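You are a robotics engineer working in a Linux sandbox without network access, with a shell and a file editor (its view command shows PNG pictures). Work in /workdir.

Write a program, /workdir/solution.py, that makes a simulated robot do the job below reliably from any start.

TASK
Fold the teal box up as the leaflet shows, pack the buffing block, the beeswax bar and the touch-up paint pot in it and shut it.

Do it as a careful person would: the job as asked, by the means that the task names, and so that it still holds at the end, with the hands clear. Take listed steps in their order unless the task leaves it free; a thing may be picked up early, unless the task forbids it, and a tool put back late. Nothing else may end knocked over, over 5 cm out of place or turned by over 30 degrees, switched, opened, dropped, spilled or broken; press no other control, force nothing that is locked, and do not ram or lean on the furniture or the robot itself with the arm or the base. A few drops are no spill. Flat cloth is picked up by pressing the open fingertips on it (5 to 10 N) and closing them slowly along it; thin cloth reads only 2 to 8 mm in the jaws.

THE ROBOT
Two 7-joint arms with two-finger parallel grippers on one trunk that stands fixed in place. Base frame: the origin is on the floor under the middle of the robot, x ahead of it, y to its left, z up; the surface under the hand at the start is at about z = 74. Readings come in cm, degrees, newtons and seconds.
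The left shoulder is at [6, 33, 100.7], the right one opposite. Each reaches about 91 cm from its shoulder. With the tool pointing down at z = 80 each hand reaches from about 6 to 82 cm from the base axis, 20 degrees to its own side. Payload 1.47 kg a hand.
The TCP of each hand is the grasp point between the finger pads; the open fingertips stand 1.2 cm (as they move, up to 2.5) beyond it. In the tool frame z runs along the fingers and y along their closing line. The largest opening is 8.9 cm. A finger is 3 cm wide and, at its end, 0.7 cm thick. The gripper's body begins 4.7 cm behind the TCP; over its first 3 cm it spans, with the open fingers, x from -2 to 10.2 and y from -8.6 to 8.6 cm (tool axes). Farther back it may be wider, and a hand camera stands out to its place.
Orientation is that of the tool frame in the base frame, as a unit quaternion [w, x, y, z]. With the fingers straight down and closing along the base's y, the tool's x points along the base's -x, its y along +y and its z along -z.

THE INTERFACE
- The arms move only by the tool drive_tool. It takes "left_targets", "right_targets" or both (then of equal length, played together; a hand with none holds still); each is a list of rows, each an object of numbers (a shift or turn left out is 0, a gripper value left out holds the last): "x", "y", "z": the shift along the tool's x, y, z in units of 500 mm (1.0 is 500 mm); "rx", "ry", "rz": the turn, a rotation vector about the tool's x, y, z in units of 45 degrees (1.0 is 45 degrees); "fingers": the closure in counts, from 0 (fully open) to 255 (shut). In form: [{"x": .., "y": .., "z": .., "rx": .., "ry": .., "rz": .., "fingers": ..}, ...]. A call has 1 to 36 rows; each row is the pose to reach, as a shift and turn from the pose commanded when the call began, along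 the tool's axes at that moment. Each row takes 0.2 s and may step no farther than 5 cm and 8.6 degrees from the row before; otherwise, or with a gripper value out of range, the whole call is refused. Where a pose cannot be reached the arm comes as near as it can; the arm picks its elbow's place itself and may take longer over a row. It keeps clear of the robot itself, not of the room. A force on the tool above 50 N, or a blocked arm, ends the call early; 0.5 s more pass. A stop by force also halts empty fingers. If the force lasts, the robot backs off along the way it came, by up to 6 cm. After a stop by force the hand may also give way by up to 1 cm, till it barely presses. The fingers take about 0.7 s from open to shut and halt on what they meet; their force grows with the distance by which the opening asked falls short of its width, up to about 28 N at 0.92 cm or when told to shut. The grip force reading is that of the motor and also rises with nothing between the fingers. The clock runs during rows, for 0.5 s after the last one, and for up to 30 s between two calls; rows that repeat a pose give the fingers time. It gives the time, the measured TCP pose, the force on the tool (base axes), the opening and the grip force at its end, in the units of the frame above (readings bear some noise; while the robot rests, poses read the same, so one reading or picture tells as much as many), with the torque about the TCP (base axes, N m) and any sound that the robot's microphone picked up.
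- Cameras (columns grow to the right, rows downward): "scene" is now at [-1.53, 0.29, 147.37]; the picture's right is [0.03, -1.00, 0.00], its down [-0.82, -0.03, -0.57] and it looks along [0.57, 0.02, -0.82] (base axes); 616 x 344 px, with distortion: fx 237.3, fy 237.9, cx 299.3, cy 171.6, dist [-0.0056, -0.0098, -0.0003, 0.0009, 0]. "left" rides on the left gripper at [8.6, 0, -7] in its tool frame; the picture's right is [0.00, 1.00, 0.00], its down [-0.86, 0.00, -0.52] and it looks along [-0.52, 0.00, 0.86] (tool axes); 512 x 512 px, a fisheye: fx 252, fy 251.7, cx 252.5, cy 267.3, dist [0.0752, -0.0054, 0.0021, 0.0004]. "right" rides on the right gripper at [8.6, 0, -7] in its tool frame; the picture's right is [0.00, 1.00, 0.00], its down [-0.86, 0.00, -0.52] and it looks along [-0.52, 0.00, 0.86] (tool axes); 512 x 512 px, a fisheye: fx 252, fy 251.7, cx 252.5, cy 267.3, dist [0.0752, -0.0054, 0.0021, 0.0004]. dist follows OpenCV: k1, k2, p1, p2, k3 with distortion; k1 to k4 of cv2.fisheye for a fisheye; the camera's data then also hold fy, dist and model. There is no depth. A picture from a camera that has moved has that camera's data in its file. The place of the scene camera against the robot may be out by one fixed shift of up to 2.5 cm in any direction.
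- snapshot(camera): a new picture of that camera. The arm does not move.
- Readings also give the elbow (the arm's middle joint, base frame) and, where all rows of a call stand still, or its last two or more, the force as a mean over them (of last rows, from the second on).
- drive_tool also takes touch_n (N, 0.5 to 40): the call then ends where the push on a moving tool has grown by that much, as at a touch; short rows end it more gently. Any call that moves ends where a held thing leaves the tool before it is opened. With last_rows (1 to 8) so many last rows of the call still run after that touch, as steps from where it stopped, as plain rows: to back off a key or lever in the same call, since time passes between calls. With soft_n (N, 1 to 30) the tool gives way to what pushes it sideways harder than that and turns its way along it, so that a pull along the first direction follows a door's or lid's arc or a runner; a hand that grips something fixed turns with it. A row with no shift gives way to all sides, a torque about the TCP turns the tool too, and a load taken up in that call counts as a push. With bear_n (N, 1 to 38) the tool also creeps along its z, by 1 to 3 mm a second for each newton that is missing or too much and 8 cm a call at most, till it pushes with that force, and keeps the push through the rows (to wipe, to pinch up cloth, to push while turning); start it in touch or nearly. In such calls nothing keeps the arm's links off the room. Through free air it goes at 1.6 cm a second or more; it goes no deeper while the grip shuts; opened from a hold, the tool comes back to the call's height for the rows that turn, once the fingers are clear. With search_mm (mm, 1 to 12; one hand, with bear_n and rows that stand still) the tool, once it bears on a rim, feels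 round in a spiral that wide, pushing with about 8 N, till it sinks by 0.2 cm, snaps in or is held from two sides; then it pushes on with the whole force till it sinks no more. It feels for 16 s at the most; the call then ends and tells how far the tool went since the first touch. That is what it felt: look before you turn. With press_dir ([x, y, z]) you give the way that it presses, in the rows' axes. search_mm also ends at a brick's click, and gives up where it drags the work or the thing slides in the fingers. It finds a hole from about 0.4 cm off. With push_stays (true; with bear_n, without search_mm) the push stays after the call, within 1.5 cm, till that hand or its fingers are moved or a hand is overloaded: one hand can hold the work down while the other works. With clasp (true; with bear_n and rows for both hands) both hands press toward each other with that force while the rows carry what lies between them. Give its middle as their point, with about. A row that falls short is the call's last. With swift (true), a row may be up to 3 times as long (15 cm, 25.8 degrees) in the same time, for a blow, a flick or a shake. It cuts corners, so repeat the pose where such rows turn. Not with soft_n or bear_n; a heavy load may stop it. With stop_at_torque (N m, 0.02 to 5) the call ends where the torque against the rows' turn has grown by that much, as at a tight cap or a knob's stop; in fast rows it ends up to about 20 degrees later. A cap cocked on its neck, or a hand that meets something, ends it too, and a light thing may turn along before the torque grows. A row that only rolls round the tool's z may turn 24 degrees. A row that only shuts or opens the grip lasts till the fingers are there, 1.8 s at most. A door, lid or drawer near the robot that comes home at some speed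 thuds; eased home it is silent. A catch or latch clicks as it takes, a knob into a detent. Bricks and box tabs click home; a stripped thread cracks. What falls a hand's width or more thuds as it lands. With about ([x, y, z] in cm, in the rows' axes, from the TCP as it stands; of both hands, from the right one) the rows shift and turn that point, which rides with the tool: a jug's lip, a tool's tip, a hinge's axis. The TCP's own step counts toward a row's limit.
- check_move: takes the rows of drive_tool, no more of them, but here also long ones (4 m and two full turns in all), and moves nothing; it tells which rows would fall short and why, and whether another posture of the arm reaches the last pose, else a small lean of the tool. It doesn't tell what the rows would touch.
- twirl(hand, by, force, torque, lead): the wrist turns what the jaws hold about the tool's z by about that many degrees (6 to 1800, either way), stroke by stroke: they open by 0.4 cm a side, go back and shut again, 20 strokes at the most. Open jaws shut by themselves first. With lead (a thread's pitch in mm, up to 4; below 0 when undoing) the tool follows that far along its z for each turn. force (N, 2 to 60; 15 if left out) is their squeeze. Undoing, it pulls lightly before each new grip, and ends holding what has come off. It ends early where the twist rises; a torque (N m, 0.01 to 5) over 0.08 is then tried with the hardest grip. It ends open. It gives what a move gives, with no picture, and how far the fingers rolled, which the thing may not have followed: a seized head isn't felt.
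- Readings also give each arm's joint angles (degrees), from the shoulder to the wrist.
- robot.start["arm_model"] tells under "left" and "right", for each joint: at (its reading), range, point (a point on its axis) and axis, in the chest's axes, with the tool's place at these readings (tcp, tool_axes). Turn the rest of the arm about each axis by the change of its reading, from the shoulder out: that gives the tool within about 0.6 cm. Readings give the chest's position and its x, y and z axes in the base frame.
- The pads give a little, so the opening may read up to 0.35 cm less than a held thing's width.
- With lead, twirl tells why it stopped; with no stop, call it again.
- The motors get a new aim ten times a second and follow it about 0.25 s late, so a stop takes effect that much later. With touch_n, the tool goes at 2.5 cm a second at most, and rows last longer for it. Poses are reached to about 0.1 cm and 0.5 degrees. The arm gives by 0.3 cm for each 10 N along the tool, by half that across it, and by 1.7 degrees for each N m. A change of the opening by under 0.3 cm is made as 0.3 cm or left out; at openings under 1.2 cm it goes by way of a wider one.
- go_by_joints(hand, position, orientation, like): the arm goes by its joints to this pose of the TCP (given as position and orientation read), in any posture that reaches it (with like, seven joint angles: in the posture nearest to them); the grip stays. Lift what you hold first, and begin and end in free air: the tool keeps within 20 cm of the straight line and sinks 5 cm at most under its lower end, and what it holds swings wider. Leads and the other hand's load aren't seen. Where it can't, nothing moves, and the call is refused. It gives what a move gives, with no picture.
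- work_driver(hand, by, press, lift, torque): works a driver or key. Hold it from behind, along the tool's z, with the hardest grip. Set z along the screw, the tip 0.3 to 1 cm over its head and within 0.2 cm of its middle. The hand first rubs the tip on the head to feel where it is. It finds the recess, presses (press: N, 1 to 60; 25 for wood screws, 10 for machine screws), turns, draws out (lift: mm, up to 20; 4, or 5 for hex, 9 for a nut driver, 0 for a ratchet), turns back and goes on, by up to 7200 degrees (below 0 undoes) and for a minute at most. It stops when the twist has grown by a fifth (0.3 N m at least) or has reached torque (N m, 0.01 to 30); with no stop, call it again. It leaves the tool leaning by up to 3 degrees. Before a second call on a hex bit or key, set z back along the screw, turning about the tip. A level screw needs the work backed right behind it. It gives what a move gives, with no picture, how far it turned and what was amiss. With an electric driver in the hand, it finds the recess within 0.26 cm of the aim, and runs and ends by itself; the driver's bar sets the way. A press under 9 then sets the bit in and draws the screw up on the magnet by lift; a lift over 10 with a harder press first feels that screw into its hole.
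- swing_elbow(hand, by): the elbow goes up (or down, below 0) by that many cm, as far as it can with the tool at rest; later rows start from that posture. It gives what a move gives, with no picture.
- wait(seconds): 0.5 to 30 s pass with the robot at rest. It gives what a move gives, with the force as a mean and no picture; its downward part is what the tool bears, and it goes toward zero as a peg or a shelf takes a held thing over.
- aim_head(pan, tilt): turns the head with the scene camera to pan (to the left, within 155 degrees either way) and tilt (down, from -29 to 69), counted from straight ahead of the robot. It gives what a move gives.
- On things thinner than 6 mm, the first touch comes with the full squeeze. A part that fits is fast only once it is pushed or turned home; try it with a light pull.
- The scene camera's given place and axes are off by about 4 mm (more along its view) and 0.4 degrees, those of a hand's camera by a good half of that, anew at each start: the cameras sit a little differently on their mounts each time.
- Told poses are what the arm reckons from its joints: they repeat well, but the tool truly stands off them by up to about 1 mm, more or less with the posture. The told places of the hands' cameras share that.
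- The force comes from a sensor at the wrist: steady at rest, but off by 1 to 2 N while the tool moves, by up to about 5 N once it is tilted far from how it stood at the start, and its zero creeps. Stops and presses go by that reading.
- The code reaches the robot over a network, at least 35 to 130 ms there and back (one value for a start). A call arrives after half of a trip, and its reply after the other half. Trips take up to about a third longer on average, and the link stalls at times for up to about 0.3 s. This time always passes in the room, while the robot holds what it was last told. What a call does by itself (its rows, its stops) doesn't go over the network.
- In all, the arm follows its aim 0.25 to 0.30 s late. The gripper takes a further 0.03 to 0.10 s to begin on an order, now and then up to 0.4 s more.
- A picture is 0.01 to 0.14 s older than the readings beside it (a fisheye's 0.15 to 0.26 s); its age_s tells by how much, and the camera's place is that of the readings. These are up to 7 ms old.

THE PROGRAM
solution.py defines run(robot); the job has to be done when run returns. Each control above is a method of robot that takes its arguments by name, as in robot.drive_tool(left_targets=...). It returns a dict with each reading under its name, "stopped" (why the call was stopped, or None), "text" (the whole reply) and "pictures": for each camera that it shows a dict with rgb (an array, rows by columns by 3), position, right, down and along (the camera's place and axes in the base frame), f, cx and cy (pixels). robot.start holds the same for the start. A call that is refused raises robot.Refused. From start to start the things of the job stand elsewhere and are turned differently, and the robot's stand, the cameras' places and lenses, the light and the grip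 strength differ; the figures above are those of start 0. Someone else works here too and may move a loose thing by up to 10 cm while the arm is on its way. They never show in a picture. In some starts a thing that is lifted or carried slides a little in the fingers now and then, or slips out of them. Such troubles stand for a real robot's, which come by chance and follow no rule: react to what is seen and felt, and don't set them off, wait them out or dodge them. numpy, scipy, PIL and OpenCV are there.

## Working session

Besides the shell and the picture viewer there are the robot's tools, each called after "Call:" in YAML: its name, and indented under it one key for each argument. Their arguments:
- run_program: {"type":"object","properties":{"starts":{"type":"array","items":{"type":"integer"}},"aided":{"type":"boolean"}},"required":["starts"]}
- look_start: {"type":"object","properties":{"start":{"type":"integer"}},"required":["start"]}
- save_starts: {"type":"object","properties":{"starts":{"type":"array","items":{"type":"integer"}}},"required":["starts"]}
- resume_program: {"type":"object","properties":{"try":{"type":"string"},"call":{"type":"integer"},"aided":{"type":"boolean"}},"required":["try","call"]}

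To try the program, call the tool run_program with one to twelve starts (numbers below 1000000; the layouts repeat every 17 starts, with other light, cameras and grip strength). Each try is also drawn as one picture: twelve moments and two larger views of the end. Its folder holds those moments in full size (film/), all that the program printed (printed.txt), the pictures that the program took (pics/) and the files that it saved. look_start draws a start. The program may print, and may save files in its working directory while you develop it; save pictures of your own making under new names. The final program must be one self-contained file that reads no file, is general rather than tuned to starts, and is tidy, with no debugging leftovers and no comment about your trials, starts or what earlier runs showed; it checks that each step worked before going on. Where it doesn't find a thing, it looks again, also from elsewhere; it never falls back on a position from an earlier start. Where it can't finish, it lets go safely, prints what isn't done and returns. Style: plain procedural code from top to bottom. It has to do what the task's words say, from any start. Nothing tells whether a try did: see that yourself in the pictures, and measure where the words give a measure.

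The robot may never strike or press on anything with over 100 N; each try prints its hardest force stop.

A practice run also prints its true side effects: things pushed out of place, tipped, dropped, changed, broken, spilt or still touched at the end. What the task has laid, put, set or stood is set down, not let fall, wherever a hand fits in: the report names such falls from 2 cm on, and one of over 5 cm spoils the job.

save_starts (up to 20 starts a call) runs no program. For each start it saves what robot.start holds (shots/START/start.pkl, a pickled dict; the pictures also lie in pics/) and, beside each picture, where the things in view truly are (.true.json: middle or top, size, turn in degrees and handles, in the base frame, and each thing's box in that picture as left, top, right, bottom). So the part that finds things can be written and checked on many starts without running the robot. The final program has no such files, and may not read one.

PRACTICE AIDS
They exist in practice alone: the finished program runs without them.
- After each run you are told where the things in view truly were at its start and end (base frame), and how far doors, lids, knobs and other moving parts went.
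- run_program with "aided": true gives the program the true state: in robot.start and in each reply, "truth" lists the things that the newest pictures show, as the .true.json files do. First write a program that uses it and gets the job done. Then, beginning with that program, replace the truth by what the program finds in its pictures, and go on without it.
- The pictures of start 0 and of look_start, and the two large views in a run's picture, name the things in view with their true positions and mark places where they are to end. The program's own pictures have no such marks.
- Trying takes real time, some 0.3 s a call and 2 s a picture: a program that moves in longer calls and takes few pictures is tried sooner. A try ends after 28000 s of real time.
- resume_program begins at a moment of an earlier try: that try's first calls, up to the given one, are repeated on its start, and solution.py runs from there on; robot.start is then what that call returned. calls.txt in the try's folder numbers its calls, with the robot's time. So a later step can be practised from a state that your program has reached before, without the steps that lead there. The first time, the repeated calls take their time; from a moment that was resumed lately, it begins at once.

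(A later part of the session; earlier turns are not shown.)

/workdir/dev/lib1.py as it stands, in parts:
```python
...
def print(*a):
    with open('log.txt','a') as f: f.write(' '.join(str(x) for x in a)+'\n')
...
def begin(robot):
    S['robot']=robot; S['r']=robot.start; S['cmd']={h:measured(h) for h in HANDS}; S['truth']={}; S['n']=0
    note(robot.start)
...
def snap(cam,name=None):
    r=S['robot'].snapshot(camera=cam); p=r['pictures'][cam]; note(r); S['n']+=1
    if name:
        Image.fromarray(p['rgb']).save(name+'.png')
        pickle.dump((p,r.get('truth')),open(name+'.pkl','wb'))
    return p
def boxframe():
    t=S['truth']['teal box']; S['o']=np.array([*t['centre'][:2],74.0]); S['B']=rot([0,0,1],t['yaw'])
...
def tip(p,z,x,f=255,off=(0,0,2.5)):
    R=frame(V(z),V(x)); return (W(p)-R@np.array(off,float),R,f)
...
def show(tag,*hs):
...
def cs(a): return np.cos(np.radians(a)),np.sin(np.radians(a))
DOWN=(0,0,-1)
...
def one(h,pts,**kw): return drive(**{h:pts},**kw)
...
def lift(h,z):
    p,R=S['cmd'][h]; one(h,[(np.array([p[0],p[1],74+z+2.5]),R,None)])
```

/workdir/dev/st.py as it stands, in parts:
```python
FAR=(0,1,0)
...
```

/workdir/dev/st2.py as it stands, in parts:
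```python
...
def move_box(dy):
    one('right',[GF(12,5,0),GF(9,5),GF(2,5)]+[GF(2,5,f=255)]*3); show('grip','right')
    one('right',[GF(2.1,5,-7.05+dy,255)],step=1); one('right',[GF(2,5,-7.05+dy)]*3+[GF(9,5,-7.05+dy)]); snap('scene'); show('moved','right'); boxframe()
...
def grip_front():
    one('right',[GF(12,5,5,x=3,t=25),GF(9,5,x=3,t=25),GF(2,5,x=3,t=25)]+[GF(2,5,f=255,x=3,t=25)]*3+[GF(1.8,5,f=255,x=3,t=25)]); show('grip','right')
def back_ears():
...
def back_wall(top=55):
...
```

```bash
cd /workdir; cat dev/lib1.py; cat dev/st.py
```

```text
import numpy as np, json, pickle
from scipy.spatial.transform import Rotation as Rot
from PIL import Image
np.set_printoptions(precision=2,suppress=True,linewidth=200)
S = {}
def print(*a):
    with open('log.txt','a') as f: f.write(' '.join(str(x) for x in a)+'\n')
HANDS=('left','right')
def q2R(q): return Rot.from_quat([q[1],q[2],q[3],q[0]]).as_matrix()
def R2q(R):
    q=Rot.from_matrix(R).as_quat(); return [float(q[3]),float(q[0]),float(q[1]),float(q[2])]
def rot(axis,deg):
    a=np.array(axis,float); return Rot.from_rotvec(a/np.linalg.norm(a)*np.radians(deg)).as_matrix()
def measured(h):
    r=S['r']; return np.array(r[h+'_position'],float), q2R(r[h+'_orientation'])
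def frame(z,x):
    z=np.array(z,float); z/=np.linalg.norm(z); x=np.array(x,float); x-=z*(x@z); x/=np.linalg.norm(x)
    return np.column_stack([x,np.cross(z,x),z])
def begin(robot):
    S['robot']=robot; S['r']=robot.start; S['cmd']={h:measured(h) for h in HANDS}; S['truth']={}; S['n']=0
    note(robot.start)
def note(r):
    if r.get('truth'):
        for t in S['truth'].values(): t['old']=True
    for t in r.get('truth') or []: S['truth'][t['name'].replace('teal box ','')]=t
def drive(step=4.0,ang=7.5,**kw):
    """left/right: lists of (p,R,f) of equal length"""
    paths={h:kw.pop(h) for h in HANDS if h in kw}
    n=len(next(iter(paths.values())))
    dense={h:[] for h in paths}; prev={h:S['cmd'][h] for h in paths}
    for i in range(n):
        k=1; seg={}
        for h in paths:
            p,R,f=paths[h][i]; p=np.array(p,float); p0,R0=prev[h]
            rv=Rot.from_matrix(R0.T@R).as_rotvec()
            k=max(k,int(np.ceil(max(np.linalg.norm(p-p0)/step,np.degrees(np.linalg.norm(rv))/ang)-1e-6)))
            seg[h]=(p0,R0,p,rv,f); prev[h]=(p,R)
        for h,(p0,R0,p,rv,f) in seg.items():
            dense[h]+=[(p0+(p-p0)*j/k,R0@Rot.from_rotvec(rv*j/k).as_matrix(),f) for j in range(1,k+1)]
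    N=len(next(iter(dense.values())))
    for a in range(0,N,36):
        args={}
        for h in dense:
            p0,R0=S['cmd'][h]; rows=[]
            for p,R,f in dense[h][a:a+36]:
                d=R0.T@(p-p0)/50; b=Rot.from_matrix(R0.T@R).as_rotvec(degrees=True)/45
                row=dict(zip(('x','y','z','rx','ry','rz'),map(float,[*d,*b])))
                if f is not None: row['fingers']=float(f)
                rows.append(row)
            args[h+'_targets']=rows
        r=S['r']=S['robot'].drive_tool(**args,**kw); note(r); S['n']+=1
        if r['stopped'] and 'left the tool' in r['text'] and not S.get('carry'):
            for h in HANDS: S['cmd'][h]=measured(h)
            import re; k=int(re.search(r'row (\d+)',r['text']).group(1))
            return drive(step,ang,**{h:dense[h][a+k-1:] for h in dense},**kw)
        for h in dense: S['cmd'][h]=dense[h][a:a+36][-1][:2]
        if r['stopped'] or 'bear_n' in kw or 'soft_n' in kw or 'out of reach' in r['text']:
            for h in (HANDS if r['stopped'] and 'touch_n' not in kw else dense): S['cmd'][h]=measured(h)
        if extra(r): print('   !',S['n'],extra(r))
        if r['stopped']: break
    return r
def extra(r):
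    return ' | '.join(l for l in r['text'].split('\n') if 'as much as was asked' not in l and not l.startswith(('time','left_','right_','chest','head','left joints','right joints','stops so far')))
def snap(cam,name=None):
    r=S['robot'].snapshot(camera=cam); p=r['pictures'][cam]; note(r); S['n']+=1
    if name:
        Image.fromarray(p['rgb']).save(name+'.png')
        pickle.dump((p,r.get('truth')),open(name+'.pkl','wb'))
    return p
def boxframe():
    t=S['truth']['teal box']; S['o']=np.array([*t['centre'][:2],74.0]); S['B']=rot([0,0,1],t['yaw'])
def W(p): return S['o']+S['B']@np.array(p,float)
def V(v): return S['B']@np.array(v,float)
def tip(p,z,x,f=255,off=(0,0,2.5)):
    R=frame(V(z),V(x)); return (W(p)-R@np.array(off,float),R,f)
SH={'left side':'LS','right side':'RS','left front ear':'LF','right front ear':'RF','left back ear':'LB','right back ear':'RB','front wall':'FW','wall top':'WT','inner wall':'IW','back wall':'BW','lid':'LID','left lid wing':'LW','right lid wing':'RW','lid flap':'FL'}
def show(tag,*hs):
    T=S['truth']; L=S.setdefault('last',{}); s=f'{S["n"]:3d} {tag:9s}'
    for k,v in SH.items():
        if k in T and abs(T[k]['now']-L.get(k,0))>0.9: s+=f' {v}={T[k]["now"]:.0f}'; L[k]=T[k]['now']
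    b=T.get('teal box')
    if b:
        v=np.array([*b['centre'],b['yaw']/3,b['tilt']/3])
        if 'b' not in L or np.abs(v-L['b']).max()>.25:
            L['b']=v; d=S['B'].T@(np.array(b['centre'])-S['o'])
            s+=f' box={d[0]:.1f},{d[1]:.1f},{d[2]:.1f},{b["yaw"]:.0f},t{b["tilt"]}'
    for h in hs:
        p,R=measured(h); s+=f' {h[0]}:{fmt(tp(h),2)} F={fmt(force(h),0)}'+(f' o={S["r"][h+"_opening"]}' if S["r"][h+"_opening"]>0.05 else '')
    print(s)
def nominal(h,p,R,j3=0,j7=0):
    s=1 if h=='right' else -1
    w=p-R[:,2]*24.7
    a=np.degrees(np.arctan2(w[1]+33*s,w[0]-6))*s
    best=None
    for q7 in (j7,j7+100,j7-100):
        q0=np.array([a-j3,20,j3,110,0,45,q7])
        q,e=ik(h,p,R,q0,pull=lambda q:np.array([0,0,(j3-q[2])*.5,0,0,0,0]))
        c=e*1e4+abs(q[2]-j3)+abs(q[4])*.3+abs(q[6]-j7)*.1
        if best is None or c<best[0]: best=(c,q)
    return best[1]
def joints(h,pose,j3=0,j7=0):
    p,R=pose[:2]; q=nominal(h,p,R,j3,j7)
    r=S['r']=S['robot'].go_by_joints(hand=h,position=[float(v) for v in p],orientation=R2q(R),like=[float(v) for v in q]); note(r); S['n']+=1
    S['cmd'][h]=(p,R) if not r['stopped'] else measured(h)
    if extra(r): print('   !',S['n'],extra(r))
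    print('   q',h,np.round(q),r[h+'_joint angles'])
def here(h): return (*S['cmd'][h],None)
def shifted(h,d): return (S['cmd'][h][0]+V(d),S['cmd'][h][1],None)
def tooldir(h,v): return [float(x) for x in S['cmd'][h][1].T@V(v)]
def ang(n): return S['truth'][{v:k for k,v in SH.items()}[n]]['now']
def tp(h):
    p,R=measured(h); return S['B'].T@(p+2.5*R[:,2]-S['o'])
def force(h): return S['B'].T@np.array(S['r'][h+'_wrist_force'])
def fmt(v,n=1): return '('+','.join(f'{x:.{n}f}' for x in v)+')'
def wait(t):
    r=S['r']=S['robot'].wait(seconds=t); note(r); S['n']+=1
def cs(a): return np.cos(np.radians(a)),np.sin(np.radians(a))
DOWN=(0,0,-1)
SIDE={'left':-1,'right':1}
def both(pts,**kw):
    return drive(**{h:[p(s) for p in pts] for h,s in SIDE.items()},**kw)
def one(h,pts,**kw): return drive(**{h:pts},**kw)
def count(w): return float(np.clip(255*(1-w/8.87),0,255))
def reach(w): return np.sqrt(30.25-(w/2-.8)**2)-2.941
def hold(h,p,x,w=8.87,n=15,z=DOWN,up=9):
    f=count(w); o=(0,0,reach(w))
    one(h,[tip((p[0],p[1],up),z,x,f,o),tip((p[0],p[1],1.0),z,x,f,o)])
    one(h,[tip((p[0],p[1]-n*.012,.25+1.45*np.hypot(z[0],z[1])-n/22),z,x,f,o)],step=.4)
def lift(h,z):
    p,R=S['cmd'][h]; one(h,[(np.array([p[0],p[1],74+z+2.5]),R,None)])
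FAR=(0,1,0)
def sides():
    def P(x,z): return lambda s: tip((s*(x+1.45),2,z),DOWN,(s,0,0))
    def arc(r,a): return P(8.65+r*cs(a)[0],0.0+r*cs(a)[1])
    for h,s in SIDE.items(): joints(h,P(14.2,12)(s),0,110)
    both([P(14.2,2),P(14.2,0.6),P(14.2,-.15),P(14.2,-.15)])
    both([P(12.8,-.15)],step=0.2)
    both([arc(3.9,8),arc(3.6,15),arc(3.5,25),arc(3.6,35),arc(3.9,45),arc(4.15,60),arc(4.3,75)],step=0.3); show('lift','left','right')
    both([P(10.3,5.3),P(12,5.5),P(13.5,8)],step=1); show('rest')
def ears(s,alpha=85,top=150,hold_s=30):
    boxframe()
    w,hd=('right','left') if s>0 else ('left','right'); cam=(s,0,0)
    c,sn=cs(alpha); u=np.array([s*c,0,sn]); n=np.array([-s*sn,0,c]); Y=np.array([0,1.,0])
    def Q(x,z): return tip((s*(x+1.45),0,z),DOWN,cam)
    def face(a,r=3.3): return Q(8.65+r*cs(a)[0]+.15*cs(a)[1],.1+r*cs(a)[1]-.15*cs(a)[0])
    one(w,[Q(14,9)])
    hold(hd,(-s*4.5,0),(-s,0,0),n=20)
    one(w,[Q(14,1),Q(13,1)])
    one(w,[Q(8.65+4.7*cs(a)[0],4.8*cs(a)[1]-1.7) for a in (35,45,60,75)]+[face(a) for a in (90,105,120,135,150)],step=.7); show('side max',w,hd)
    wait(hold_s); show('held',w)
    one(w,[face(a) for a in (135,120,105,90)]+[Q(11,3.2)],step=1.5); show('side')
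    for e in (-1,1):
        def P(b,r=3.6,up=1.2,gap=0):
            cb,sb=cs(b); d=1.45*abs(cb)+.7*abs(sb)+.15+gap
            return tip(np.array([s*8.65,e*7.07,.15])+u*1.2+n*(r*sb-d*cb)+Y*e*(r*cb+d*sb)+[0,0,up-1.2],DOWN,cam)
        one(w,[P(0,up=8,gap=2),P(0,gap=2)])
        one(w,[P(b) for b in np.arange(0,top+1,top/10)],step=1)
        show('ear max',w)
        one(w,[P(b) for b in np.arange(top,50,-15)]+[P(50,up=8)],step=2)
        show('ear')
    one(w,[Q(11,8),Q(11,2.5),Q(8.6,2.5),Q(8.6,2.5)]); show('nudge',w)
    one(w,[Q(11,2.5),Q(13.5,10)]); show('nudged')
    lift(hd,10)
    one(hd,[tip((-s*15,0,10),DOWN,(-s,0,0))])
def front_lift():
    boxframe()
    one('right',[tip((12,-19.8,12),DOWN,(1,0,0)),tip((4,-19.8,12),DOWN,FAR)])
    hold('left',(0,3.5),FAR,n=25,z=(0,-cs(15)[1],-cs(15)[0]),up=11)
    def P(y,z): return tip((4.7,y-1.45,z),DOWN,FAR)
    for attempt in range(5):
        one('right',[P(-18.6,2),P(-18.6,.5),P(-18.6,-.1),P(-18.6,-.1)])
        one('right',[P(-17.1,-.1)],step=0.2); y=tp('right')[1]+1.45; show('bite','right','left')
        def arc(r,a): return P(y+10.3-r*cs(a)[0],r*cs(a)[1])
        for a in (5,10,20,30,45):
            one('right',[arc(9.9,a)],step=0.5); show(f'lift {a}','right')
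            if force('right')[1]>-1.5: break
        else: break
        one('right',[P(-18.6,7)])
    one('right',[arc(9.9,a) for a in (60,70)],step=0.5); show(f'lift','right')
    one('right',[P(-12,11.5),P(-19,11)]); show('released','right')
def front_roll(X=1.5):
    def T(y,z,t): return tip((X,y,z),(0,cs(t)[1],-cs(t)[0]),(1,0,0))
    one('right',[T(-19.5,10,0),T(-19.5,2,0)])
    pts=[]
    for a in (25,35,45,60,75,90):
        t=np.interp(a,[25,60],[0,15]); c,s=cs(t)
        pts.append(T(-7.4-10.3*cs(a)[0]+2*s-1.25*c+(.4 if a==90 else 0),.15+10.3*cs(a)[1]-2*c-1.25*s,t))
    one('right',pts,step=1); show('up','right')
    for f in (20,45,70,90,105,120):
        c,s=cs(f); d=.15+.7*abs(cs(f+15)[0]); one('right',[T(-7.4+3.5*s-d*c,5.05+3.5*c+d*s,15)],step=.7); show(f'roll {f}','right')
    one('right',[T(-4,3,15)],step=.7); show('down','right')
    snap('right','r1')
    one('right',[T(-5,7,15),T(-9,11,15)],step=1); show('off','right')
def front_pinch(X=1.5,w=4.4):
    def N(y,z,t,w=w): return tip((X,y,z),(0,cs(t)[1],-cs(t)[0]),(1,0,0),count(w),(0,w/2,reach(w)))
    one('right',[N(-15,10,30),N(-15,6,30)]); show('pre','right')
    for y,z,t in ((-13,5.5,35),(-10.5,4.2,35),(-9,4,33),(-7.6,4,30),(-7.55,3.5,20),(-7.55,2.5,12),(-7.55,1.6,8)):
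        one('right',[N(y,z,t)],step=.5); show(f'{y} {z}','right')
    snap('right','r2')
    for v in (3.4,2.5,1.6):
        one('right',[N(-7.55,1.8,4,v)]*3,step=.5); show(f'close {v}','right')
    p=N(-7.55,1.8,0,.97); one('right',[(p[0],p[1],255)]*4); show('pinch','right')
    snap('right','r3')
    one('right',[N(-9.06,2,0,4)]*4); show('open','right')
    one('right',[N(-9.06,6.5,8,4),N(-11,10,8,4)]); show('clear','right')
    snap('right','r4')
```

```bash
cd /workdir; cat dev/st2.py; cat dev/st3.py; cat dev/e_pinch.py; cat dev/kin.py; cat dev/mk.sh
```

```text
def GF(z,w,y=-7.05,f=None,x=0,t=0): return tip((x,y,z),(-cs(t)[1],0,-cs(t)[0]),(1,0,0),count(w) if f is None else f,(0,0,2.5))
def move_box(dy):
    one('right',[GF(12,5,0),GF(9,5),GF(2,5)]+[GF(2,5,f=255)]*3); show('grip','right')
    one('right',[GF(2.1,5,-7.05+dy,255)],step=1); one('right',[GF(2,5,-7.05+dy)]*3+[GF(9,5,-7.05+dy)]); snap('scene'); show('moved','right'); boxframe()
def flap_flat(t=30):
    def H(z,y=15): return tip((0,y,z),(0,cs(25)[1],-cs(25)[0]),(1,0,0))
    one('right',[H(12,0),H(12),H(1.2)]); one('right',[H(-.8)],step=.4); show('hold','right')
    def Q(y,z): return tip((0,y+1.45,z),(0,-cs(10)[1],-cs(10)[0]),FAR)
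    def face(a,r=2.8): return Q(26.05+r*cs(a)[0]+.15*cs(a)[1],.1+r*cs(a)[1]-.15*cs(a)[0])
    one('left',[tip((-10,28,12),DOWN,FAR),Q(31,9),Q(31,.7),Q(29.8,.7)])
    one('left',[Q(26.05+3.9*cs(a)[0],4*cs(a)[1]-1.4) for a in (35,45,60,75)]+[face(a) for a in (90,105,120,135,150,160,170,180)]+[Q(22.8,-.3)]*2,step=.7); show('flap','left','right')
    wait(t)
    one('left',[face(a) for a in (165,150,135,120,105)]+[Q(27,3.2),Q(28,9)],step=1.5); show('flap')
    lift('right',10)
def grip_front():
    one('right',[GF(12,5,5,x=3,t=25),GF(9,5,x=3,t=25),GF(2,5,x=3,t=25)]+[GF(2,5,f=255,x=3,t=25)]*3+[GF(1.8,5,f=255,x=3,t=25)]); show('grip','right')
def back_ears():
    w='left'; cam=(-1,0,0); e=1
    one(w,[tip((-8,20,12),DOWN,FAR),tip((-8,15,12),DOWN,cam)])
    for s in (-1,1):
        u=np.array([0,0,1.]); n=np.array([-s,0,0.]); Y=np.array([0,1.,0])
        def P(b,r=3.6,up=1.2,gap=0):
            cb,sb=cs(b); d=1.45*abs(cb)+.7*abs(sb)+.15+gap
            return tip(np.array([s*8.65,e*7.07,.15])+u*up+n*(r*sb-d*cb)+Y*e*(r*cb+d*sb),(0,-.2,-1),cam)
        one(w,[P(65,up=8),P(65)])
        one(w,[P(b) for b in (80,95,110,125,140,155,170,180)]+[P(180,gap=-.2)]*3,step=1); show('ear max',w)
        one(w,[P(b) for b in np.arange(180,60,-15)]+[P(65,up=8)],step=2); show('ear')
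def Qb(y,z,t=20): return tip((-2,y,z),(0,-cs(t)[1],-cs(t)[0]),FAR,255,(-1.45,0,2.5))
def arcb(a,low,t): c,s=cs(a); ct,st=cs(t); return Qb(7.4+18.6*c-low*st,18.6*s-low*ct,t)
def Lb(phi,s,t,d=.15): c,n=cs(phi); return Qb(7.4-s*c+d*n,4.95+s*n+d*c,t)
def back_wall(top=55):
    def G(a,w,f=None,up=0):
        R=rot([1,0,0],a); u=rot([1,0,0],a-20)@[.08,0,1]
        return tip(np.array([0,7.4,.15])+R@[-8.1,13.1,1.1]+u*up,-u,FAR,count(w) if f is None else f)
    one('left',[G(0,4,up=10),G(0,4,up=5),G(0,4)]+[G(0,4,255)]*3); show('grip','left')
    for a in (10,25,40,top):
        one('left',[G(a,4,255)],step=1.5); show(f'lift {a}','left')
    one('left',[G(a,4,255) for a in (40,30)],step=1.5); show('back','left')
    one('left',[G(30,4)]*3+[G(30,4,up=6)]); show('rest')
    one('left',[Qb(29,16,0),Qb(28,3,0),Qb(26,3,0)])
    one('left',[arcb(a,3,t) for a,t in ((25,0),(35,10),(45,20),(60,20),(75,20),(90,20),(100,20))],step=1); show('push','left')
    wait(3)
    one('left',[arcb(a,3,t) for a,t in ((75,20),(45,20),(35,0))]+[Qb(24,20,0)],step=2); show('up')
    p,R=S['cmd']['right']
    one('right',[(p,R,count(4))]*3+[(p-R[:,2]*7,R,None)])
def shut():
    def T(z,y=-7.6,t=30): return tip((3,y,z),(-.2,cs(t)[1],-cs(t)[0]),(1,0,0),255,(0,-.7,2.5))
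    boxframe()
    one('right',[T(9,-9),T(4,-9),T(4)],step=1); show('stop','right')
    one('left',[arcb(a,3,t) for a,t in ((35,0),(45,20),(60,20),(75,20),(90,20),(97,20))],step=1); show('push','left','right')
    for a in ((78,7,20),(60,7,10),(50,7,0),(35,7,0),(25,7,0),(17,7,0),(12,7,0),(6,7,0),(0,7,0),(-3,7,0),(-6,7,0)):
        one('left',[Lb(*a)],step=.4); show(f'shut {a[0]}','left','right')
def wings():
    boxframe(); Y=20.3
    def P(x,z): return lambda s: tip((s*(x+1.45),Y,z),DOWN,(s,0,0))
    def arc(r,a): return P(8.2+r*cs(a)[0],0.0+r*cs(a)[1])
    both([P(13.2,12),P(13.2,2),P(13.2,0.6),P(13.2,-.15),P(13.2,-.15)])
    both([P(11.3,-.15)],step=0.2); show('bite','left','right')
    both([arc(r,a) for r,a in ((2.7,8),(2.4,15),(2.2,25),(2.3,35),(2.7,45),(3.0,55))],step=.3); show('lift','left','right')
    both([P(9.5,2.2),P(8.8,2),P(8.1,2),P(8.1,2)],step=.3); show('up','left','right')
    both([P(12,2),P(13,9)],step=1); show('rest')
def flap(top=110):
    boxframe()
    def P(y,z,t=0): return tip((0,y+1.45,z),(0,-cs(t)[1],-cs(t)[0]),FAR)
    one('left',[tip((-15,25,12),DOWN,(-1,0,0)),P(32,12)])
    def H(z,dy=0): return tip((0,16+dy,z),(0,cs(22)[1],-cs(22)[0]),(1,0,0))
    one('right',[H(11),H(1.2)]); one('right',[H(-1.7,0)],step=.4); show('hold','right')
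    boxframe()
    one('left',[P(31,2),P(31,.5),P(31,-.15),P(31,-.15)])
    one('left',[P(28.5,-.15)],step=.2); show(f'bite','left','right')
    def arc(r,a): return P(26.05+r*cs(a)[0],r*cs(a)[1])
    one('left',[arc(r,a) for r,a in ((2.1,5),(1.8,15),(1.8,25),(2.0,35),(2.5,45),(3.0,58))],step=.3); show('lift','left')
    def face(a,r=2.8): return P(26.05+r*cs(a)[0]+.15*cs(a)[1],.1+r*cs(a)[1]-.15*cs(a)[0])
    one('left',[face(a) for a in (75,90,top+5,top+5)],step=.4); show('flap','left')
    for a in (100,90,80,70,60):
        one('left',[face(a)]*3,step=.4); show(f'back {a}','left'); print(force('left'))
    one('left',[P(30,2.5),P(30,9)],step=1); show('rest')
    lift('right',10)
def back_wall(top=55):
    def G(a,w,f=None,up=0):
        R=rot([1,0,0],a); u=rot([1,0,0],a-20)@[-.3,0,1]
        return tip(np.array([0,7.4,.15])+R@[-8.6,13.1,1.1]+u*up,-u,FAR,count(w) if f is None else f)
    one('left',[G(0,6,up=10),G(0,6,up=5),G(0,6)]+[G(0,4,255)]*3); show('grip','left')
    one('left',[G(a,4,255) for a in (10,25,40,top)],step=1.5); show(f'lift','left')
    one('left',[G(a,4,255) for a in (40,30)],step=1.5)
    one('left',[G(30,6)]*3+[G(30,6,up=6)]); show('rest')
    one('left',[Qb(32,18,0),Qb(30,3,0),Qb(27,3,0)])
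    one('left',[arcb(a,3,t) for a,t in ((25,0),(35,10),(45,20),(60,20),(75,20),(90,20),(100,20))],step=1); show('push','left')
    wait(3)
    one('left',[arcb(a,3,t) for a,t in ((75,20),(45,20),(35,0))]+[Qb(24,22,0)],step=2); show('up')
    p,R=S['cmd']['right']
    one('right',[(p,R,count(4))]*3+[(p-R[:,2]*7,R,None)])
def run(robot):
    begin(robot); boxframe()
    X=1.5; w=4.4
    def N(y,z,t,w=w): return tip((X,y,z),(0,cs(t)[1],-cs(t)[0]),(1,0,0),count(w),(0,w/2,reach(w)))
    one('right',[N(-15,10,30),N(-15,6,30)])
    one('right',[N(*a) for a in ((-13,5.5,35),(-10.5,4.2,35),(-9,4,33),(-7.6,4,30),(-7.55,3.5,20),(-7.55,2.5,12),(-7.55,1.6,8))],step=.5); show('down','right')
    for v,z,t in ((3.7,1.0,5),(2.9,.7,3),(2.2,.8,2),(1.6,1.1,2)):
        one('right',[N(-7.55,z,t,v)]*3,step=.5); show(f'close {v}','right')
    def G(z,t,y=-7.55): p=N(y,z,t,1.2); return (p[0],p[1],255)
    one('right',[G(1.3,2)]*4); show('pinch','right')
    for z,t in ((1.7,2),(1.7,10),(1.3,10),(.9,0),(1.3,0),(1.3,10),(1.3,0)):
        one('right',[G(z,t)]*2,step=.3,ang=3); show(f'{z} {t}','right')
    snap('right','r3')
    one('right',[N(-9.06,2,0,4)]*4); show('open','right')
    one('right',[N(-9.06,6.5,8,4),N(-11,10,8,4)]); show('clear','right')
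    snap('right','r4')
import numpy as np
from scipy.spatial.transform import Rotation as Rot
LO=np.array([-175,-116,-175,-3,-175,-95,-175.]); HI=np.array([175,118,175,181,175,178,175.])
def chain(h):
    s=1 if h=='right' else -1
    P=np.array([[6,0,0],[6,0,0],[6,0,29.3],[11.25,0,29.3],[3.5,0,63.55],[3.5,0,63.55],[-4.1,0,73.25],[-4.1,0,88.23]])+[0,-33*s,100.7]
    A=np.array([[0,0,s],[0,1,0]]*3+[[0,0,s]],float)
    return P,A
def rod(a,t):
    K=np.array([[0,-a[2],a[1]],[a[2],0,-a[0]],[-a[1],a[0],0]]); return np.eye(3)+np.sin(t)*K+(1-np.cos(t))*K@K
CH={h:chain(h) for h in ('left','right')}
def fk(h,q):
    P0,A0=CH[h]; R=np.eye(3); P=[P0[0]]; A=[]
    for j in range(7):
        A.append(R@A0[j]); R=R@rod(A0[j],np.radians(q[j])); P.append(P[-1]+R@(P0[j+1]-P0[j]))
    return np.array(P),np.array(A),R@np.diag([-1,-1,1.])
def ik(h,p,R,q,it=60,pull=None):
    q=np.array(q,float)
    for i in range(it):
        P,A,T=fk(h,q)
        e=np.r_[(p-P[7])/30,Rot.from_matrix(R@T.T).as_rotvec()]
        J=np.vstack([np.cross(A,P[7]-P[:7]).T/30,A.T])
        Ji=J.T@np.linalg.inv(J@J.T+1e-4*np.eye(6))
        d=np.degrees(Ji@e)
        if pull is not None and i<it-8: d+=(np.eye(7)-Ji@J)@pull(q)
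        elif np.linalg.norm(e)<1e-4: break
        q=np.clip(q+d*min(1,20/np.abs(d).max()),LO,HI)
    return q,np.linalg.norm(e)
def sols(h,p,R,n=40,seed=0):
    rng=np.random.default_rng(seed); out=[]
    for k in range(n):
        q0=np.array([rng.uniform(-60,120),rng.uniform(-30,60),rng.uniform(-90,90),rng.uniform(60,140),rng.uniform(-90,90),rng.uniform(20,110),rng.uniform(-150,150)])
        q,e=ik(h,p,R,q0)
        if e<1e-3: out.append(q)
    return out
#!/bin/bash
cd /workdir; cat dev/kin.py dev/lib1.py "$@" > solution.py
```

```bash
cd /workdir; ls runs/045_start10 runs/045_start10/* | head -60; cat runs/045_start10/log.txt | tail -40; cat runs/046_start10/log.txt; ls pics | head -50; python3 -c "
import json
d=json.load(open('shots/10/pics/000_scene.true.json'))
for t in d['things']: print(t)
" | cut -c1-420
```

```text
runs/045_start10/calls.txt
runs/045_start10/film.png
runs/045_start10/l0.pkl
runs/045_start10/l0.png
runs/045_start10/l1.pkl
runs/045_start10/l1.png
runs/045_start10/log.txt
runs/045_start10/printed.txt
runs/045_start10/s1.pkl
runs/045_start10/s1.png
runs/045_start10/solution.py

runs/045_start10:
calls.txt
film
film.png
l0.pkl
l0.png
l1.pkl
l1.png
log.txt
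pics
printed.txt
s1.pkl
s1.png
solution.py

runs/045_start10/film:
00_346s.png
01_368s.png
02_368s.png
03_404s.png
04_426s.png
05_448s.png
06_448s.png
07_479s.png
08_509s.png
09_509s.png
10_509s.png
11_510s.png

runs/045_start10/pics:
250_left.json
250_left.png
259_scene.json
259_scene.png
260_left.json
260_left.png
  0 start     LS=89 RS=89 LB=92 RB=92 FW=90 WT=85 LW=97 RW=100 FL=103 box=0.0,0.0,0.1,-88,t0
  2 grip      LW=95 l:(-8.08,20.47,1.22) F=(1,-0,1) o=0.27
  3 lift 10   BW=6 LID=3 box=0.0,0.0,0.3,-88,t1 l:(-8.11,20.13,3.49) F=(0,1,-1) o=0.32
  4 lift 25   BW=17 LID=7 LW=94 l:(-8.10,18.87,6.70) F=(0,2,-1) o=0.32
  5 lift 40   BW=33 l:(-8.08,16.88,9.51) F=(0,2,-1) o=0.35
  6 lift 55   BW=50 LID=5 LW=93 l:(-8.08,14.09,11.68) F=(0,2,-1) o=0.41
  7 back      BW=29 LID=1 box=-0.1,0.0,0.2,-88,t0 l:(-8.02,18.17,7.63) F=(2,-1,-0) o=0.32
  8 rest      BW=14 LID=-1
 10 push      BW=91 LID=21 box=0.0,0.0,0.3,-88,t1 l:(-2.01,4.48,14.99) F=(1,1,1)
 12 up        BW=42 LID=8 box=0.0,0.0,0.2,-88,t0
 14 stop      r:(3.03,-8.20,3.50) F=(-1,-0,0)
 15 push      BW=91 LID=15 box=0.0,0.2,0.5,-86,t3 l:(-2.00,5.43,15.16) F=(0,0,0) r:(3.04,-8.23,3.51) F=(-1,-1,0)
 16 shut 78   BW=88 LID=14 box=-0.0,-0.1,0.1,-85,t0 l:(-1.98,7.47,11.35) F=(1,1,1) r:(3.04,-8.22,3.51) F=(-1,-1,0)
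 17 shut 60   BW=91 LID=26 box=-0.1,-0.2,0.2,-84,t0 l:(-2.04,5.53,10.88) F=(-1,2,1) r:(3.05,-8.26,3.51) F=(-0,-2,-0)
 18 shut 50   LID=36 box=-0.2,-0.3,0.2,-83,t0 l:(-2.03,4.49,10.44) F=(-0,2,1) r:(3.06,-8.25,3.51) F=(-0,-2,-0)
 19 shut 35   LID=51 box=-0.3,-0.3,0.1,-82,t0 l:(-2.05,3.21,9.13) F=(-0,1,1) r:(3.04,-8.23,3.52) F=(-0,-1,1)
 20 shut 25   LID=62 box=-0.3,-0.3,0.1,-81,t0 l:(-2.02,2.55,8.11) F=(0,1,1) r:(3.04,-8.23,3.51) F=(-1,-1,0)
 21 shut 17   LID=70 l:(-2.01,2.23,7.19) F=(1,0,2) r:(3.04,-8.22,3.51) F=(-1,-1,0)
 22 shut 12   LID=75 l:(-2.01,2.05,6.59) F=(1,0,1) r:(3.04,-8.22,3.51) F=(-1,-1,0)
 23 shut 6    LID=82 l:(-1.98,1.89,5.92) F=(1,0,2) r:(3.04,-8.22,3.51) F=(-1,-1,0)
 24 shut 0    LID=88 l:(-1.99,1.84,5.18) F=(1,-1,2) r:(3.04,-8.21,3.50) F=(-1,-0,0)
 25 shut -3   LB=91 RB=91 LID=91 l:(-1.96,1.93,4.95) F=(-0,-1,5) r:(3.04,-8.22,3.50) F=(-1,-0,0)
 26 shut -6   BW=89 LID=94 l:(-1.98,1.98,4.79) F=(-1,-2,10) r:(3.04,-8.22,3.51) F=(-1,-0,0)
 28 up 5      IW=94 LID=90 l:(-2.06,1.82,5.09) F=(1,0,1)
 29 up 5.3    LID=88 l:(-2.07,1.81,5.33) F=(0,-1,1)
 30 up 5.6    LID=86 l:(-2.04,1.86,5.65) F=(0,-1,1)
 31 up 6      LID=83 l:(-2.03,1.83,6.02) F=(0,-0,1)
 32 up 7      BW=86 LID=77 l:(-2.07,1.85,7.06) F=(0,-0,0)
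 33 free      LB=89 RB=89 BW=52 LID=52 box=-0.4,-0.4,0.1,-80,t0
 36 end      
  0 start     LS=89 RS=89 LF=90 LB=76 RB=78 WT=85 box=0.0,0.0,0.2,-94,t0
  1 grip      RF=90 FW=90 IW=95 r:(0.03,-7.08,1.93) F=(-0,-0,0) o=0.97
  4 moved     box=-0.1,-5.0,0.2,-94,t0 r:(0.07,-12.04,8.97) F=(-0,-0,-0) o=5.0
  7 bite      l:(-13.66,20.27,-0.05) F=(-12,-1,4) r:(13.62,20.38,-0.06) F=(14,-5,8)
  8 lift      LW=45 RW=43 box=0.4,0.3,0.1,-93,t0 l:(-12.53,20.29,2.80) F=(-15,-3,10) r:(12.57,20.69,2.67) F=(17,-2,9)
  9 up        LW=32 RW=153 box=3.2,-0.2,0.2,-95,t0 l:(-9.75,20.21,1.88) F=(-3,-0,0) r:(9.63,20.28,1.97) F=(3,-0,2)
 10 rest      LW=20 RW=79 box=3.1,-0.2,0.1,-94,t0
 13 hold      r:(-0.25,16.20,0.24) F=(8,-9,29)
 15 bite      FL=8 box=-0.1,-0.2,0.2,-94,t0 l:(-0.28,31.23,0.50) F=(1,21,1) r:(-0.22,15.82,0.22) F=(6,-11,30)
 16 lift      FL=54 l:(-0.25,29.64,3.04) F=(-2,8,6)
 17 flap      FL=108 l:(0.03,26.47,2.62) F=(1,4,-0)
 18 back 100  FL=94 l:(0.04,27.17,2.80) F=(0,2,-1)
[ 0.08  1.71 -1.  ]
 19 back 90   FL=86 l:(0.06,27.62,2.86) F=(0,1,0)
[0.26 0.52 0.3 ]
 20 back 80   FL=79 l:(0.00,28.10,2.80) F=(0,1,0)
[0.45 0.73 0.4 ]
 21 back 70   FL=72 l:(0.04,28.61,2.66) F=(0,0,0)
[0.37 0.43 0.2 ]
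 22 back 60   FL=65 l:(0.02,29.01,2.43) F=(0,0,1)
[0.18 0.31 0.8 ]
 23 rest      FL=54
 25 grip      r:(3.03,-7.10,1.86) F=(1,-0,3) o=0.97
 28 ear max   LB=172 box=-0.5,-0.2,0.2,-92,t0 l:(-7.10,3.42,1.33) F=(5,-1,1)
 29 ear       LB=92 box=0.0,-0.1,0.2,-94,t0
 31 ear max   RB=172 box=0.4,0.0,0.1,-95,t0 l:(6.96,3.56,1.27) F=(-5,1,2)
 32 ear       RB=93 box=0.0,0.0,0.1,-94,t0
 33 grip      LW=37 box=0.6,0.0,0.2,-97,t0 l:(-9.05,20.73,1.81) F=(-7,-1,13) o=1.19
 34 lift      FW=90 LID=6 LW=78 box=0.1,-0.2,0.3,-93,t1 l:(-8.84,14.05,11.52) F=(-3,3,-0) o=0.97
 36 rest      BW=10 LID=2 LW=41 box=0.0,-0.1,0.1,-94,t0
 38 push      LID=84 RW=78 FL=63 box=-0.2,-0.5,0.3,-93,t1 l:(-2.07,5.32,15.64) F=(-1,11,10)
 40 up        BW=5 LID=91 RW=74 FL=59 box=0.0,0.0,0.2,-94,t0
 44 end       FW=89 LID=34
a.png
b.png
m0.png
m1.png
{'name': 'teal box', 'centre': [42.3, 11.4, 74.1], 'size': [17.3, 14.8, 0.3], 'yaw': -94.0, 'tilt': 0, 'foot_top_z': [74.0, 74.3], 'box': [231, 160, 295, 204]}
{'name': 'buffing block', 'centre': [59.4, -12.2, 75.9], 'size': [6.8, 4.2, 2.0], 'yaw': 97.0, 'tilt': 0, 'foot_top_z': [74.9, 76.9], 'box': [328, 128, 350, 141]}
{'name': 'teal box inside', 'top': [42.5, 11.4, 74.3], 'size': [14.6, 11.1], 'yaw': -94.0}
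{'name': 'beeswax bar', 'centre': [51.5, -13.9, 75.9], 'size': [7.0, 3.2, 2.0], 'yaw': 108.0, 'tilt': 0, 'foot_top_z': [74.9, 76.9], 'box': [334, 145, 358, 161]}
{'name': 'touch-up paint pot', 'centre': [43.7, -15.5, 76.1], 'size': [4.2, 4.2, 2.5], 'yaw': 102.0, 'tilt': 0, 'foot_top_z': [74.9, 77.4], 'box': [347, 166, 361, 181]}
{'name': 'teal box left back ear', 'centre': [52.8, 21.8, 74.1], 'handles': [[54.8, 20.7, 74.1]], 'moves': 'turns', 'axis': [-0.07, -1.0, 0.0], 'pivot': [50.1, 22.0, 74.1], 'now': 0.0, 'shut_open': [90.0, 0.0], 'box': [227, 146, 243, 160]}
{'name': 'teal box left side', 'centre': [43.1, 22.4, 74.1], 'moves': 'turns', 'axis': [1.0, -0.07, 0.0], 'pivot': [42.9, 20.0, 74.1], 'now': 0.0, 'shut_open': [90.0, 0.0], 'box': [216, 160, 241, 199]}
{'name': 'teal box back wall', 'centre': [52.1, 10.7, 74.1], 'moves': 'turns', 'axis': [-0.07, -1.0, 0.0], 'pivot': [49.7, 10.9, 74.1], 'now': -0.0, 'shut_open': [90.0, 0.0], 'box': [242, 147, 296, 162]}
{'name': 'teal box left lid wing', 'centre': [62.4, 20.1, 74.1], 'handles': [[63.6, 21.4, 74.1]], 'moves': 'turns', 'axis': [1.0, -0.07, 0.0], 'pivot': [62.0, 18.3, 74.1], 'now': 0.0, 'shut_open': [90.0, 0.0], 'box': [236, 119, 252, 147]}
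{'name': 'teal box left front ear', 'centre': [33.1, 23.1, 74.1], 'handles': [[30.8, 22.3, 74.1]], 'moves': 'turns', 'axis': [0.07, 1.0, 0.0], 'pivot': [36.0, 23.0, 74.1], 'now': -0.0, 'shut_open': [90.0, 0.0], 'box': [213, 198, 231, 218]}
{'name': 'teal box lid', 'centre': [61.4, 10.1, 74.1], 'moves': 'turns', 'axis': [-0.07, -1.0, 0.0], 'pivot': [54.5, 10.6, 74.1], 'now': 0.0, 'shut_open': [90.0, 0.0], 'box': [245, 117, 298, 150]}
{'name': 'teal box front wall', 'centre': [32.5, 12.1, 74.1], 'moves': 'turns', 'axis': [0.07, 1.0, 0.0], 'pivot': [34.9, 11.9, 74.1], 'now': -0.0, 'shut_open': [90.0, 0.0], 'box': [228, 200, 292, 220]}
{'name': 'small goods board', 'centre': [51.5, -13.9, 74.4], 'size': [13.0, 25.0, 0.9], 'yaw': 102.0, 'tilt': 0, 'foot_top_z': [74.0, 74.9], 'box': [317, 124, 379, 193]}
{'name': 'teal box wall top', 'centre': [29.8, 12.2, 74.1], 'moves': 'turns', 'axis': [0.07, 1.0, 0.0], 'pivot': [30.2, 12.2, 74.1], 'now': -0.0, 'shut_open': [90.0, 0.0], 'box': [229, 216, 288, 222]}
{'name': 'teal box right back ear', 'centre': [51.3, -0.3, 74.1], 'handles': [[53.4, 0.0, 74.1]], 'moves': 'turns', 'axis': [-0.07, -1.0, 0.0], 'pivot': [48.7, -0.2, 74.1], 'now': 0.0, 'shut_open': [90.0, 0.0], 'box': [296, 149, 310, 164]}
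{'name': 'teal box right side', 'centre': [41.6, 0.4, 74.1], 'moves': 'turns', 'axis': [-1.0, 0.07, 0.0], 'pivot': [41.8, 2.8, 74.1], 'now': 0.0, 'shut_open': [90.0, 0.0], 'box': [291, 163, 310, 204]}
```

View /workdir/start0/pics/000_scene.png

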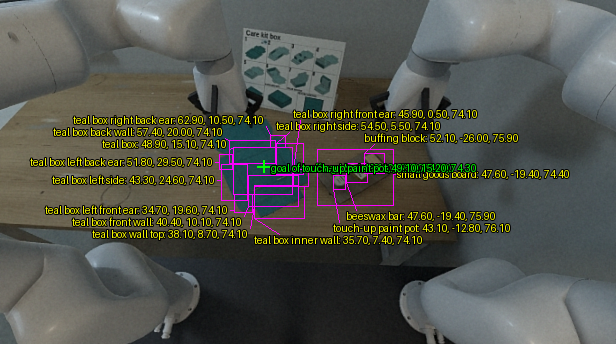

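```bash
cd /workdir; tail -5 runs/036_start10/calls.txt | cut -c1-200; cat runs/036_start10/log.txt; sed -n '/^def run/,$p' runs/036_start10/solution.py;  sed -n '/^def run/,$p' runs/037_start10/solution.py; cat runs/037_start10/log.txt; sed -n '/^def run/,$p' runs/034_start10/solution.py; cat runs/034_start10/log.txt
```

```text
154 342.3 s drive_tool
155 343.6 s drive_tool
156 346.2 s drive_tool
157 346.4 s snapshot
158 347.9 s drive_tool
  0 start     LS=89 RS=89 LB=76 RB=78 LW=97 RW=100 box=0.0,0.0,0.2,-88,t0
  4 hold      WT=85 IW=94 r:(-0.27,17.23,0.21) F=(5,-7,22)
  6 bite 29.5 FL=3 l:(-0.05,31.51,0.17) F=(2,11,-0) r:(-0.10,17.03,0.21) F=(5,-7,22)
  7 bite 29   FL=6 box=-0.1,-0.1,0.2,-88,t0 l:(-0.20,31.34,0.38) F=(0,16,-0) r:(-0.24,16.89,0.21) F=(5,-9,23)
  8 bite 28.5 FL=9 l:(-0.35,31.12,0.58) F=(-0,20,0) r:(-0.34,16.67,0.21) F=(5,-12,24)
  9 lift 5    FL=16 box=-0.2,-0.4,0.2,-88,t0 l:(-0.39,30.88,1.06) F=(-0,23,2) r:(-0.42,16.57,0.19) F=(5,-13,24)
 10 lift 15   FL=24 l:(-0.41,30.70,1.61) F=(-1,22,5) r:(-0.43,16.58,0.19) F=(5,-13,24)
 11 lift 25   FL=31 l:(-0.40,30.50,2.02) F=(-2,20,7) r:(-0.43,16.58,0.19) F=(4,-13,24)
 12 lift 35   FL=35 l:(-0.40,30.35,2.27) F=(-1,18,8) r:(-0.43,16.58,0.19) F=(4,-13,24)
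 13 lift 45   FL=42 l:(-0.39,30.09,2.61) F=(-2,11,6) r:(-0.43,16.59,0.19) F=(4,-12,24)
 14 lift 60   FL=53 l:(-0.41,29.58,3.13) F=(-2,7,4) r:(-0.43,16.60,0.19) F=(4,-12,24)
 15 lift 75   FL=64 l:(-0.28,28.77,3.65) F=(-1,5,5) r:(-0.44,16.60,0.19) F=(3,-12,24)
 16 rest      FL=29
def run(robot):
    begin(robot); boxframe(); show('start')
    def P(y,z,t=0): return tip((0,y+1.45,z),(0,-cs(t)[1],-cs(t)[0]),FAR)
    one('right',[tip((15,12,12),DOWN,(1,0,0))])
    one('left',[tip((-15,25,12),DOWN,(-1,0,0)),P(32,12)])
    def H(z,dy=0): return tip((0,17+dy,z),(0,cs(20)[1],-cs(20)[0]),(1,0,0))
    one('right',[H(11),H(1.2)]); one('right',[H(-1.6,0)],step=.4); show('hold','right')
    boxframe()
    one('left',[P(31,2),P(31,.5),P(31,-.15),P(31,-.15)])
    for y in (29.5,29,28.5):
        one('left',[P(y,-.15)],step=.2); show(f'bite {y}','left','right')
    def arc(r,a): return P(26.05+r*cs(a)[0],r*cs(a)[1])
    for r,a in ((2.1,5),(1.8,15),(1.8,25),(2.0,35),(2.5,45),(3.1,60),(3.3,75)):
        one('left',[arc(r,a)],step=.3); show(f'lift {a}','left','right')
    one('left',[P(27,4.5),P(30,4.7),P(31,8)],step=1); show('rest')
    snap('left','r1')
    lift('right',10)
def run(robot):
    begin(robot); boxframe(); show('start')
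    one('left',[tip((-10,28,12),DOWN,FAR),tip((-18,22,12),DOWN,(-1,0,0))])
    def G(z,w,y=-7.05,f=None): return tip((0,y,z),DOWN,(1,0,0),count(w) if f is None else f,(0,0,2.5))
    one('right',[G(12,5,10),G(9,5),G(2,5),G(2,5,f=255),G(2,5,f=255),G(2,5,f=255)]); show('grip','right')
    one('right',[G(2.1,5,-13,255)],step=1); one('right',[G(2,5,-13)]*3+[G(9,5,-13)]); snap('scene'); show('moved','right'); boxframe()
    def H(z,y=15): return tip((0,y,z),(0,cs(25)[1],-cs(25)[0]),(1,0,0))
    one('right',[H(12,0),H(12),H(1.2)]); one('right',[H(-.8)],step=.4); show('hold','right')
    def Q(y,z): return tip((0,y+1.45,z),(0,-cs(10)[1],-cs(10)[0]),FAR)
    def face(a,r=2.8): return Q(26.05+r*cs(a)[0]+.15*cs(a)[1],.1+r*cs(a)[1]-.15*cs(a)[0])
    one('left',[tip((-10,28,12),DOWN,FAR),Q(31,9),Q(31,.7),Q(29.8,.7)])
    one('left',[Q(26.05+3.9*cs(a)[0],4*cs(a)[1]-1.4) for a in (35,45,60,75)]+[face(a) for a in (90,105,120,135)],step=.7); show('flap','left','right')
    for a in (150,160,170,180):
        one('left',[face(a)],step=.7); show(f'flap {a}','left')
    one('left',[Q(22.8,0)]*2,step=.7); show(f'flap','left')
    one('left',[face(a) for a in (165,150,135,120,105,90)]+[Q(28,3.2),Q(28,9)],step=1.5); show('flap')
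    snap('left','r1')
    lift('right',10)
  0 start     LS=89 RS=89 LB=76 RB=78 WT=85 LW=97 RW=100 FL=29 box=0.0,0.0,0.2,-88,t0
  2 grip      FW=90 IW=95 r:(-0.15,-7.12,2.05) F=(-1,-0,0) o=0.97
  5 moved     box=-0.0,-6.0,0.2,-88,t0 r:(-0.14,-13.12,9.07) F=(-1,-0,0) o=4.97
  7 hold      r:(-0.20,15.11,0.28) F=(3,-5,15)
  9 flap      FL=128 l:(0.00,25.86,2.34) F=(0,3,1) r:(-0.23,15.14,0.28) F=(3,-3,14)
 10 flap 150  FL=141 l:(-0.00,25.33,1.84) F=(-0,1,4)
 11 flap 160  FL=150 l:(0.03,25.04,1.46) F=(-0,1,4)
 12 flap 170  FL=162 l:(0.03,24.80,0.90) F=(-1,-0,4)
 13 flap 180  FL=170 l:(0.05,24.74,0.47) F=(0,-0,3)
 14 flap      l:(0.05,24.72,0.44) F=(1,4,6)
 15 flap      FL=92
def run(robot):
    begin(robot); boxframe(); show('start')
    Y=20.3
    for s in (1,-1):
        boxframe()
        w,hd=('right','left') if s>0 else ('left','right'); cam=(s,0,0)
        def Q(x,z): return tip((s*(x+1.45),Y,z),DOWN,cam)
        def face(a,r=2.8): return Q(8.2+r*cs(a)[0]+.15*cs(a)[1],.1+r*cs(a)[1]-.15*cs(a)[0])
        one(w,[Q(14,9)])
        hold(hd,(-s*4.5,Y-1),(-s,0,0),n=20)
        one(w,[Q(13,.7),Q(12,.7)])
        one(w,[Q(8.2+3.9*cs(a)[0],4*cs(a)[1]-1.4) for a in (35,45,60,75)]+[face(a) for a in (90,105,120,135,150,160,170,180)],step=.7); show('wing',w,hd)
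        for x,z in ((4.8,0),(4.3,-.1),(4,-.3),(4,-.6))[:4 if s>0 else 2]:
            one(w,[Q(x,z)]*2,step=.5); show(f'wing {x} {z}',w)
        one(w,[face(a) for a in (165,150,135,120,105,90)]+[Q(11,3.2),Q(12,8)],step=1.5); show('wing')
        snap(w,'w'+w); lift(hd,10); one(hd,[tip((-s*15,Y,10),DOWN,(-s,0,0))])
    snap('scene'); show('end')
  0 start     LS=89 RS=89 LB=76 RB=78 LW=23 RW=40 box=0.0,0.0,0.2,-88,t0
  5 wing      IW=94 RW=172 r:(6.81,20.36,0.61) F=(1,-1,3) l:(-4.51,19.28,-1.06) F=(-2,-5,17) o=8.91
  6 wing 4.8 0 r:(6.39,20.51,0.66) F=(6,-3,7)
  7 wing 4.3 -0.1 WT=85 r:(6.08,20.71,0.66) F=(11,-3,9)
  8 wing 4 -0.3 r:(5.91,20.79,0.66) F=(15,-6,13)
  9 wing 4 -0.6 r:(5.90,20.80,0.65) F=(15,-7,16)
 10 wing      RW=100
 18 wing      LW=172 l:(-6.83,20.33,0.58) F=(-1,-2,6) r:(4.51,19.24,-1.04) F=(3,-2,11) o=8.91
 19 wing 4.8 0 l:(-6.75,20.38,0.59) F=(-7,-4,11)
 20 wing 4.3 -0.1 l:(-6.38,20.57,0.65) F=(-9,-3,12)
 21 wing      LW=97
 25 end      
```

```bash
cd /workdir
cat > dev/e.py <<'E'
def flap_to(top):
    def H(z,y=15): return tip((0,y,z),(0,cs(25)[1],-cs(25)[0]),(1,0,0))
    one('right',[H(12,0),H(12),H(1.2)]); one('right',[H(-.8)],step=.4); show('hold','right')
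    def Q(y,z): return tip((0,y+1.45,z),(0,-cs(10)[1],-cs(10)[0]),FAR)
    def face(a,r=2.8): return Q(26.05+r*cs(a)[0]+.15*cs(a)[1],.1+r*cs(a)[1]-.15*cs(a)[0])
    one('left',[tip((-10,28,12),DOWN,FAR),Q(31,9),Q(31,.7),Q(29.8,.7)])
    one('left',[Q(26.05+3.9*cs(a)[0],4*cs(a)[1]-1.4) for a in (35,45,60,75)]+[face(a) for a in (90,105,top,top)],step=.7); show('flap','left','right')
    one('left',[face(a) for a in (90,75)]+[Q(30,3),Q(30,9)],step=1.5); show('flap')
    lift('right',10)
def Qb(y,z,t=20): return tip((0,y,z),(0,-cs(t)[1],-cs(t)[0]),FAR,255,(-1.45,0,2.5))
def run(robot):
    begin(robot); boxframe(); show('start')
    one('left',[tip((-10,28,12),DOWN,FAR),tip((-18,22,12),DOWN,(-1,0,0))])
    move_box(-6)
    flap_to(115)
    grip_front(); back_ears(); back_wall(); snap('scene','s0'); show('ready')
E
dev/mk.sh dev/st.py dev/st2.py dev/e.py
```

```text
(no output)
```

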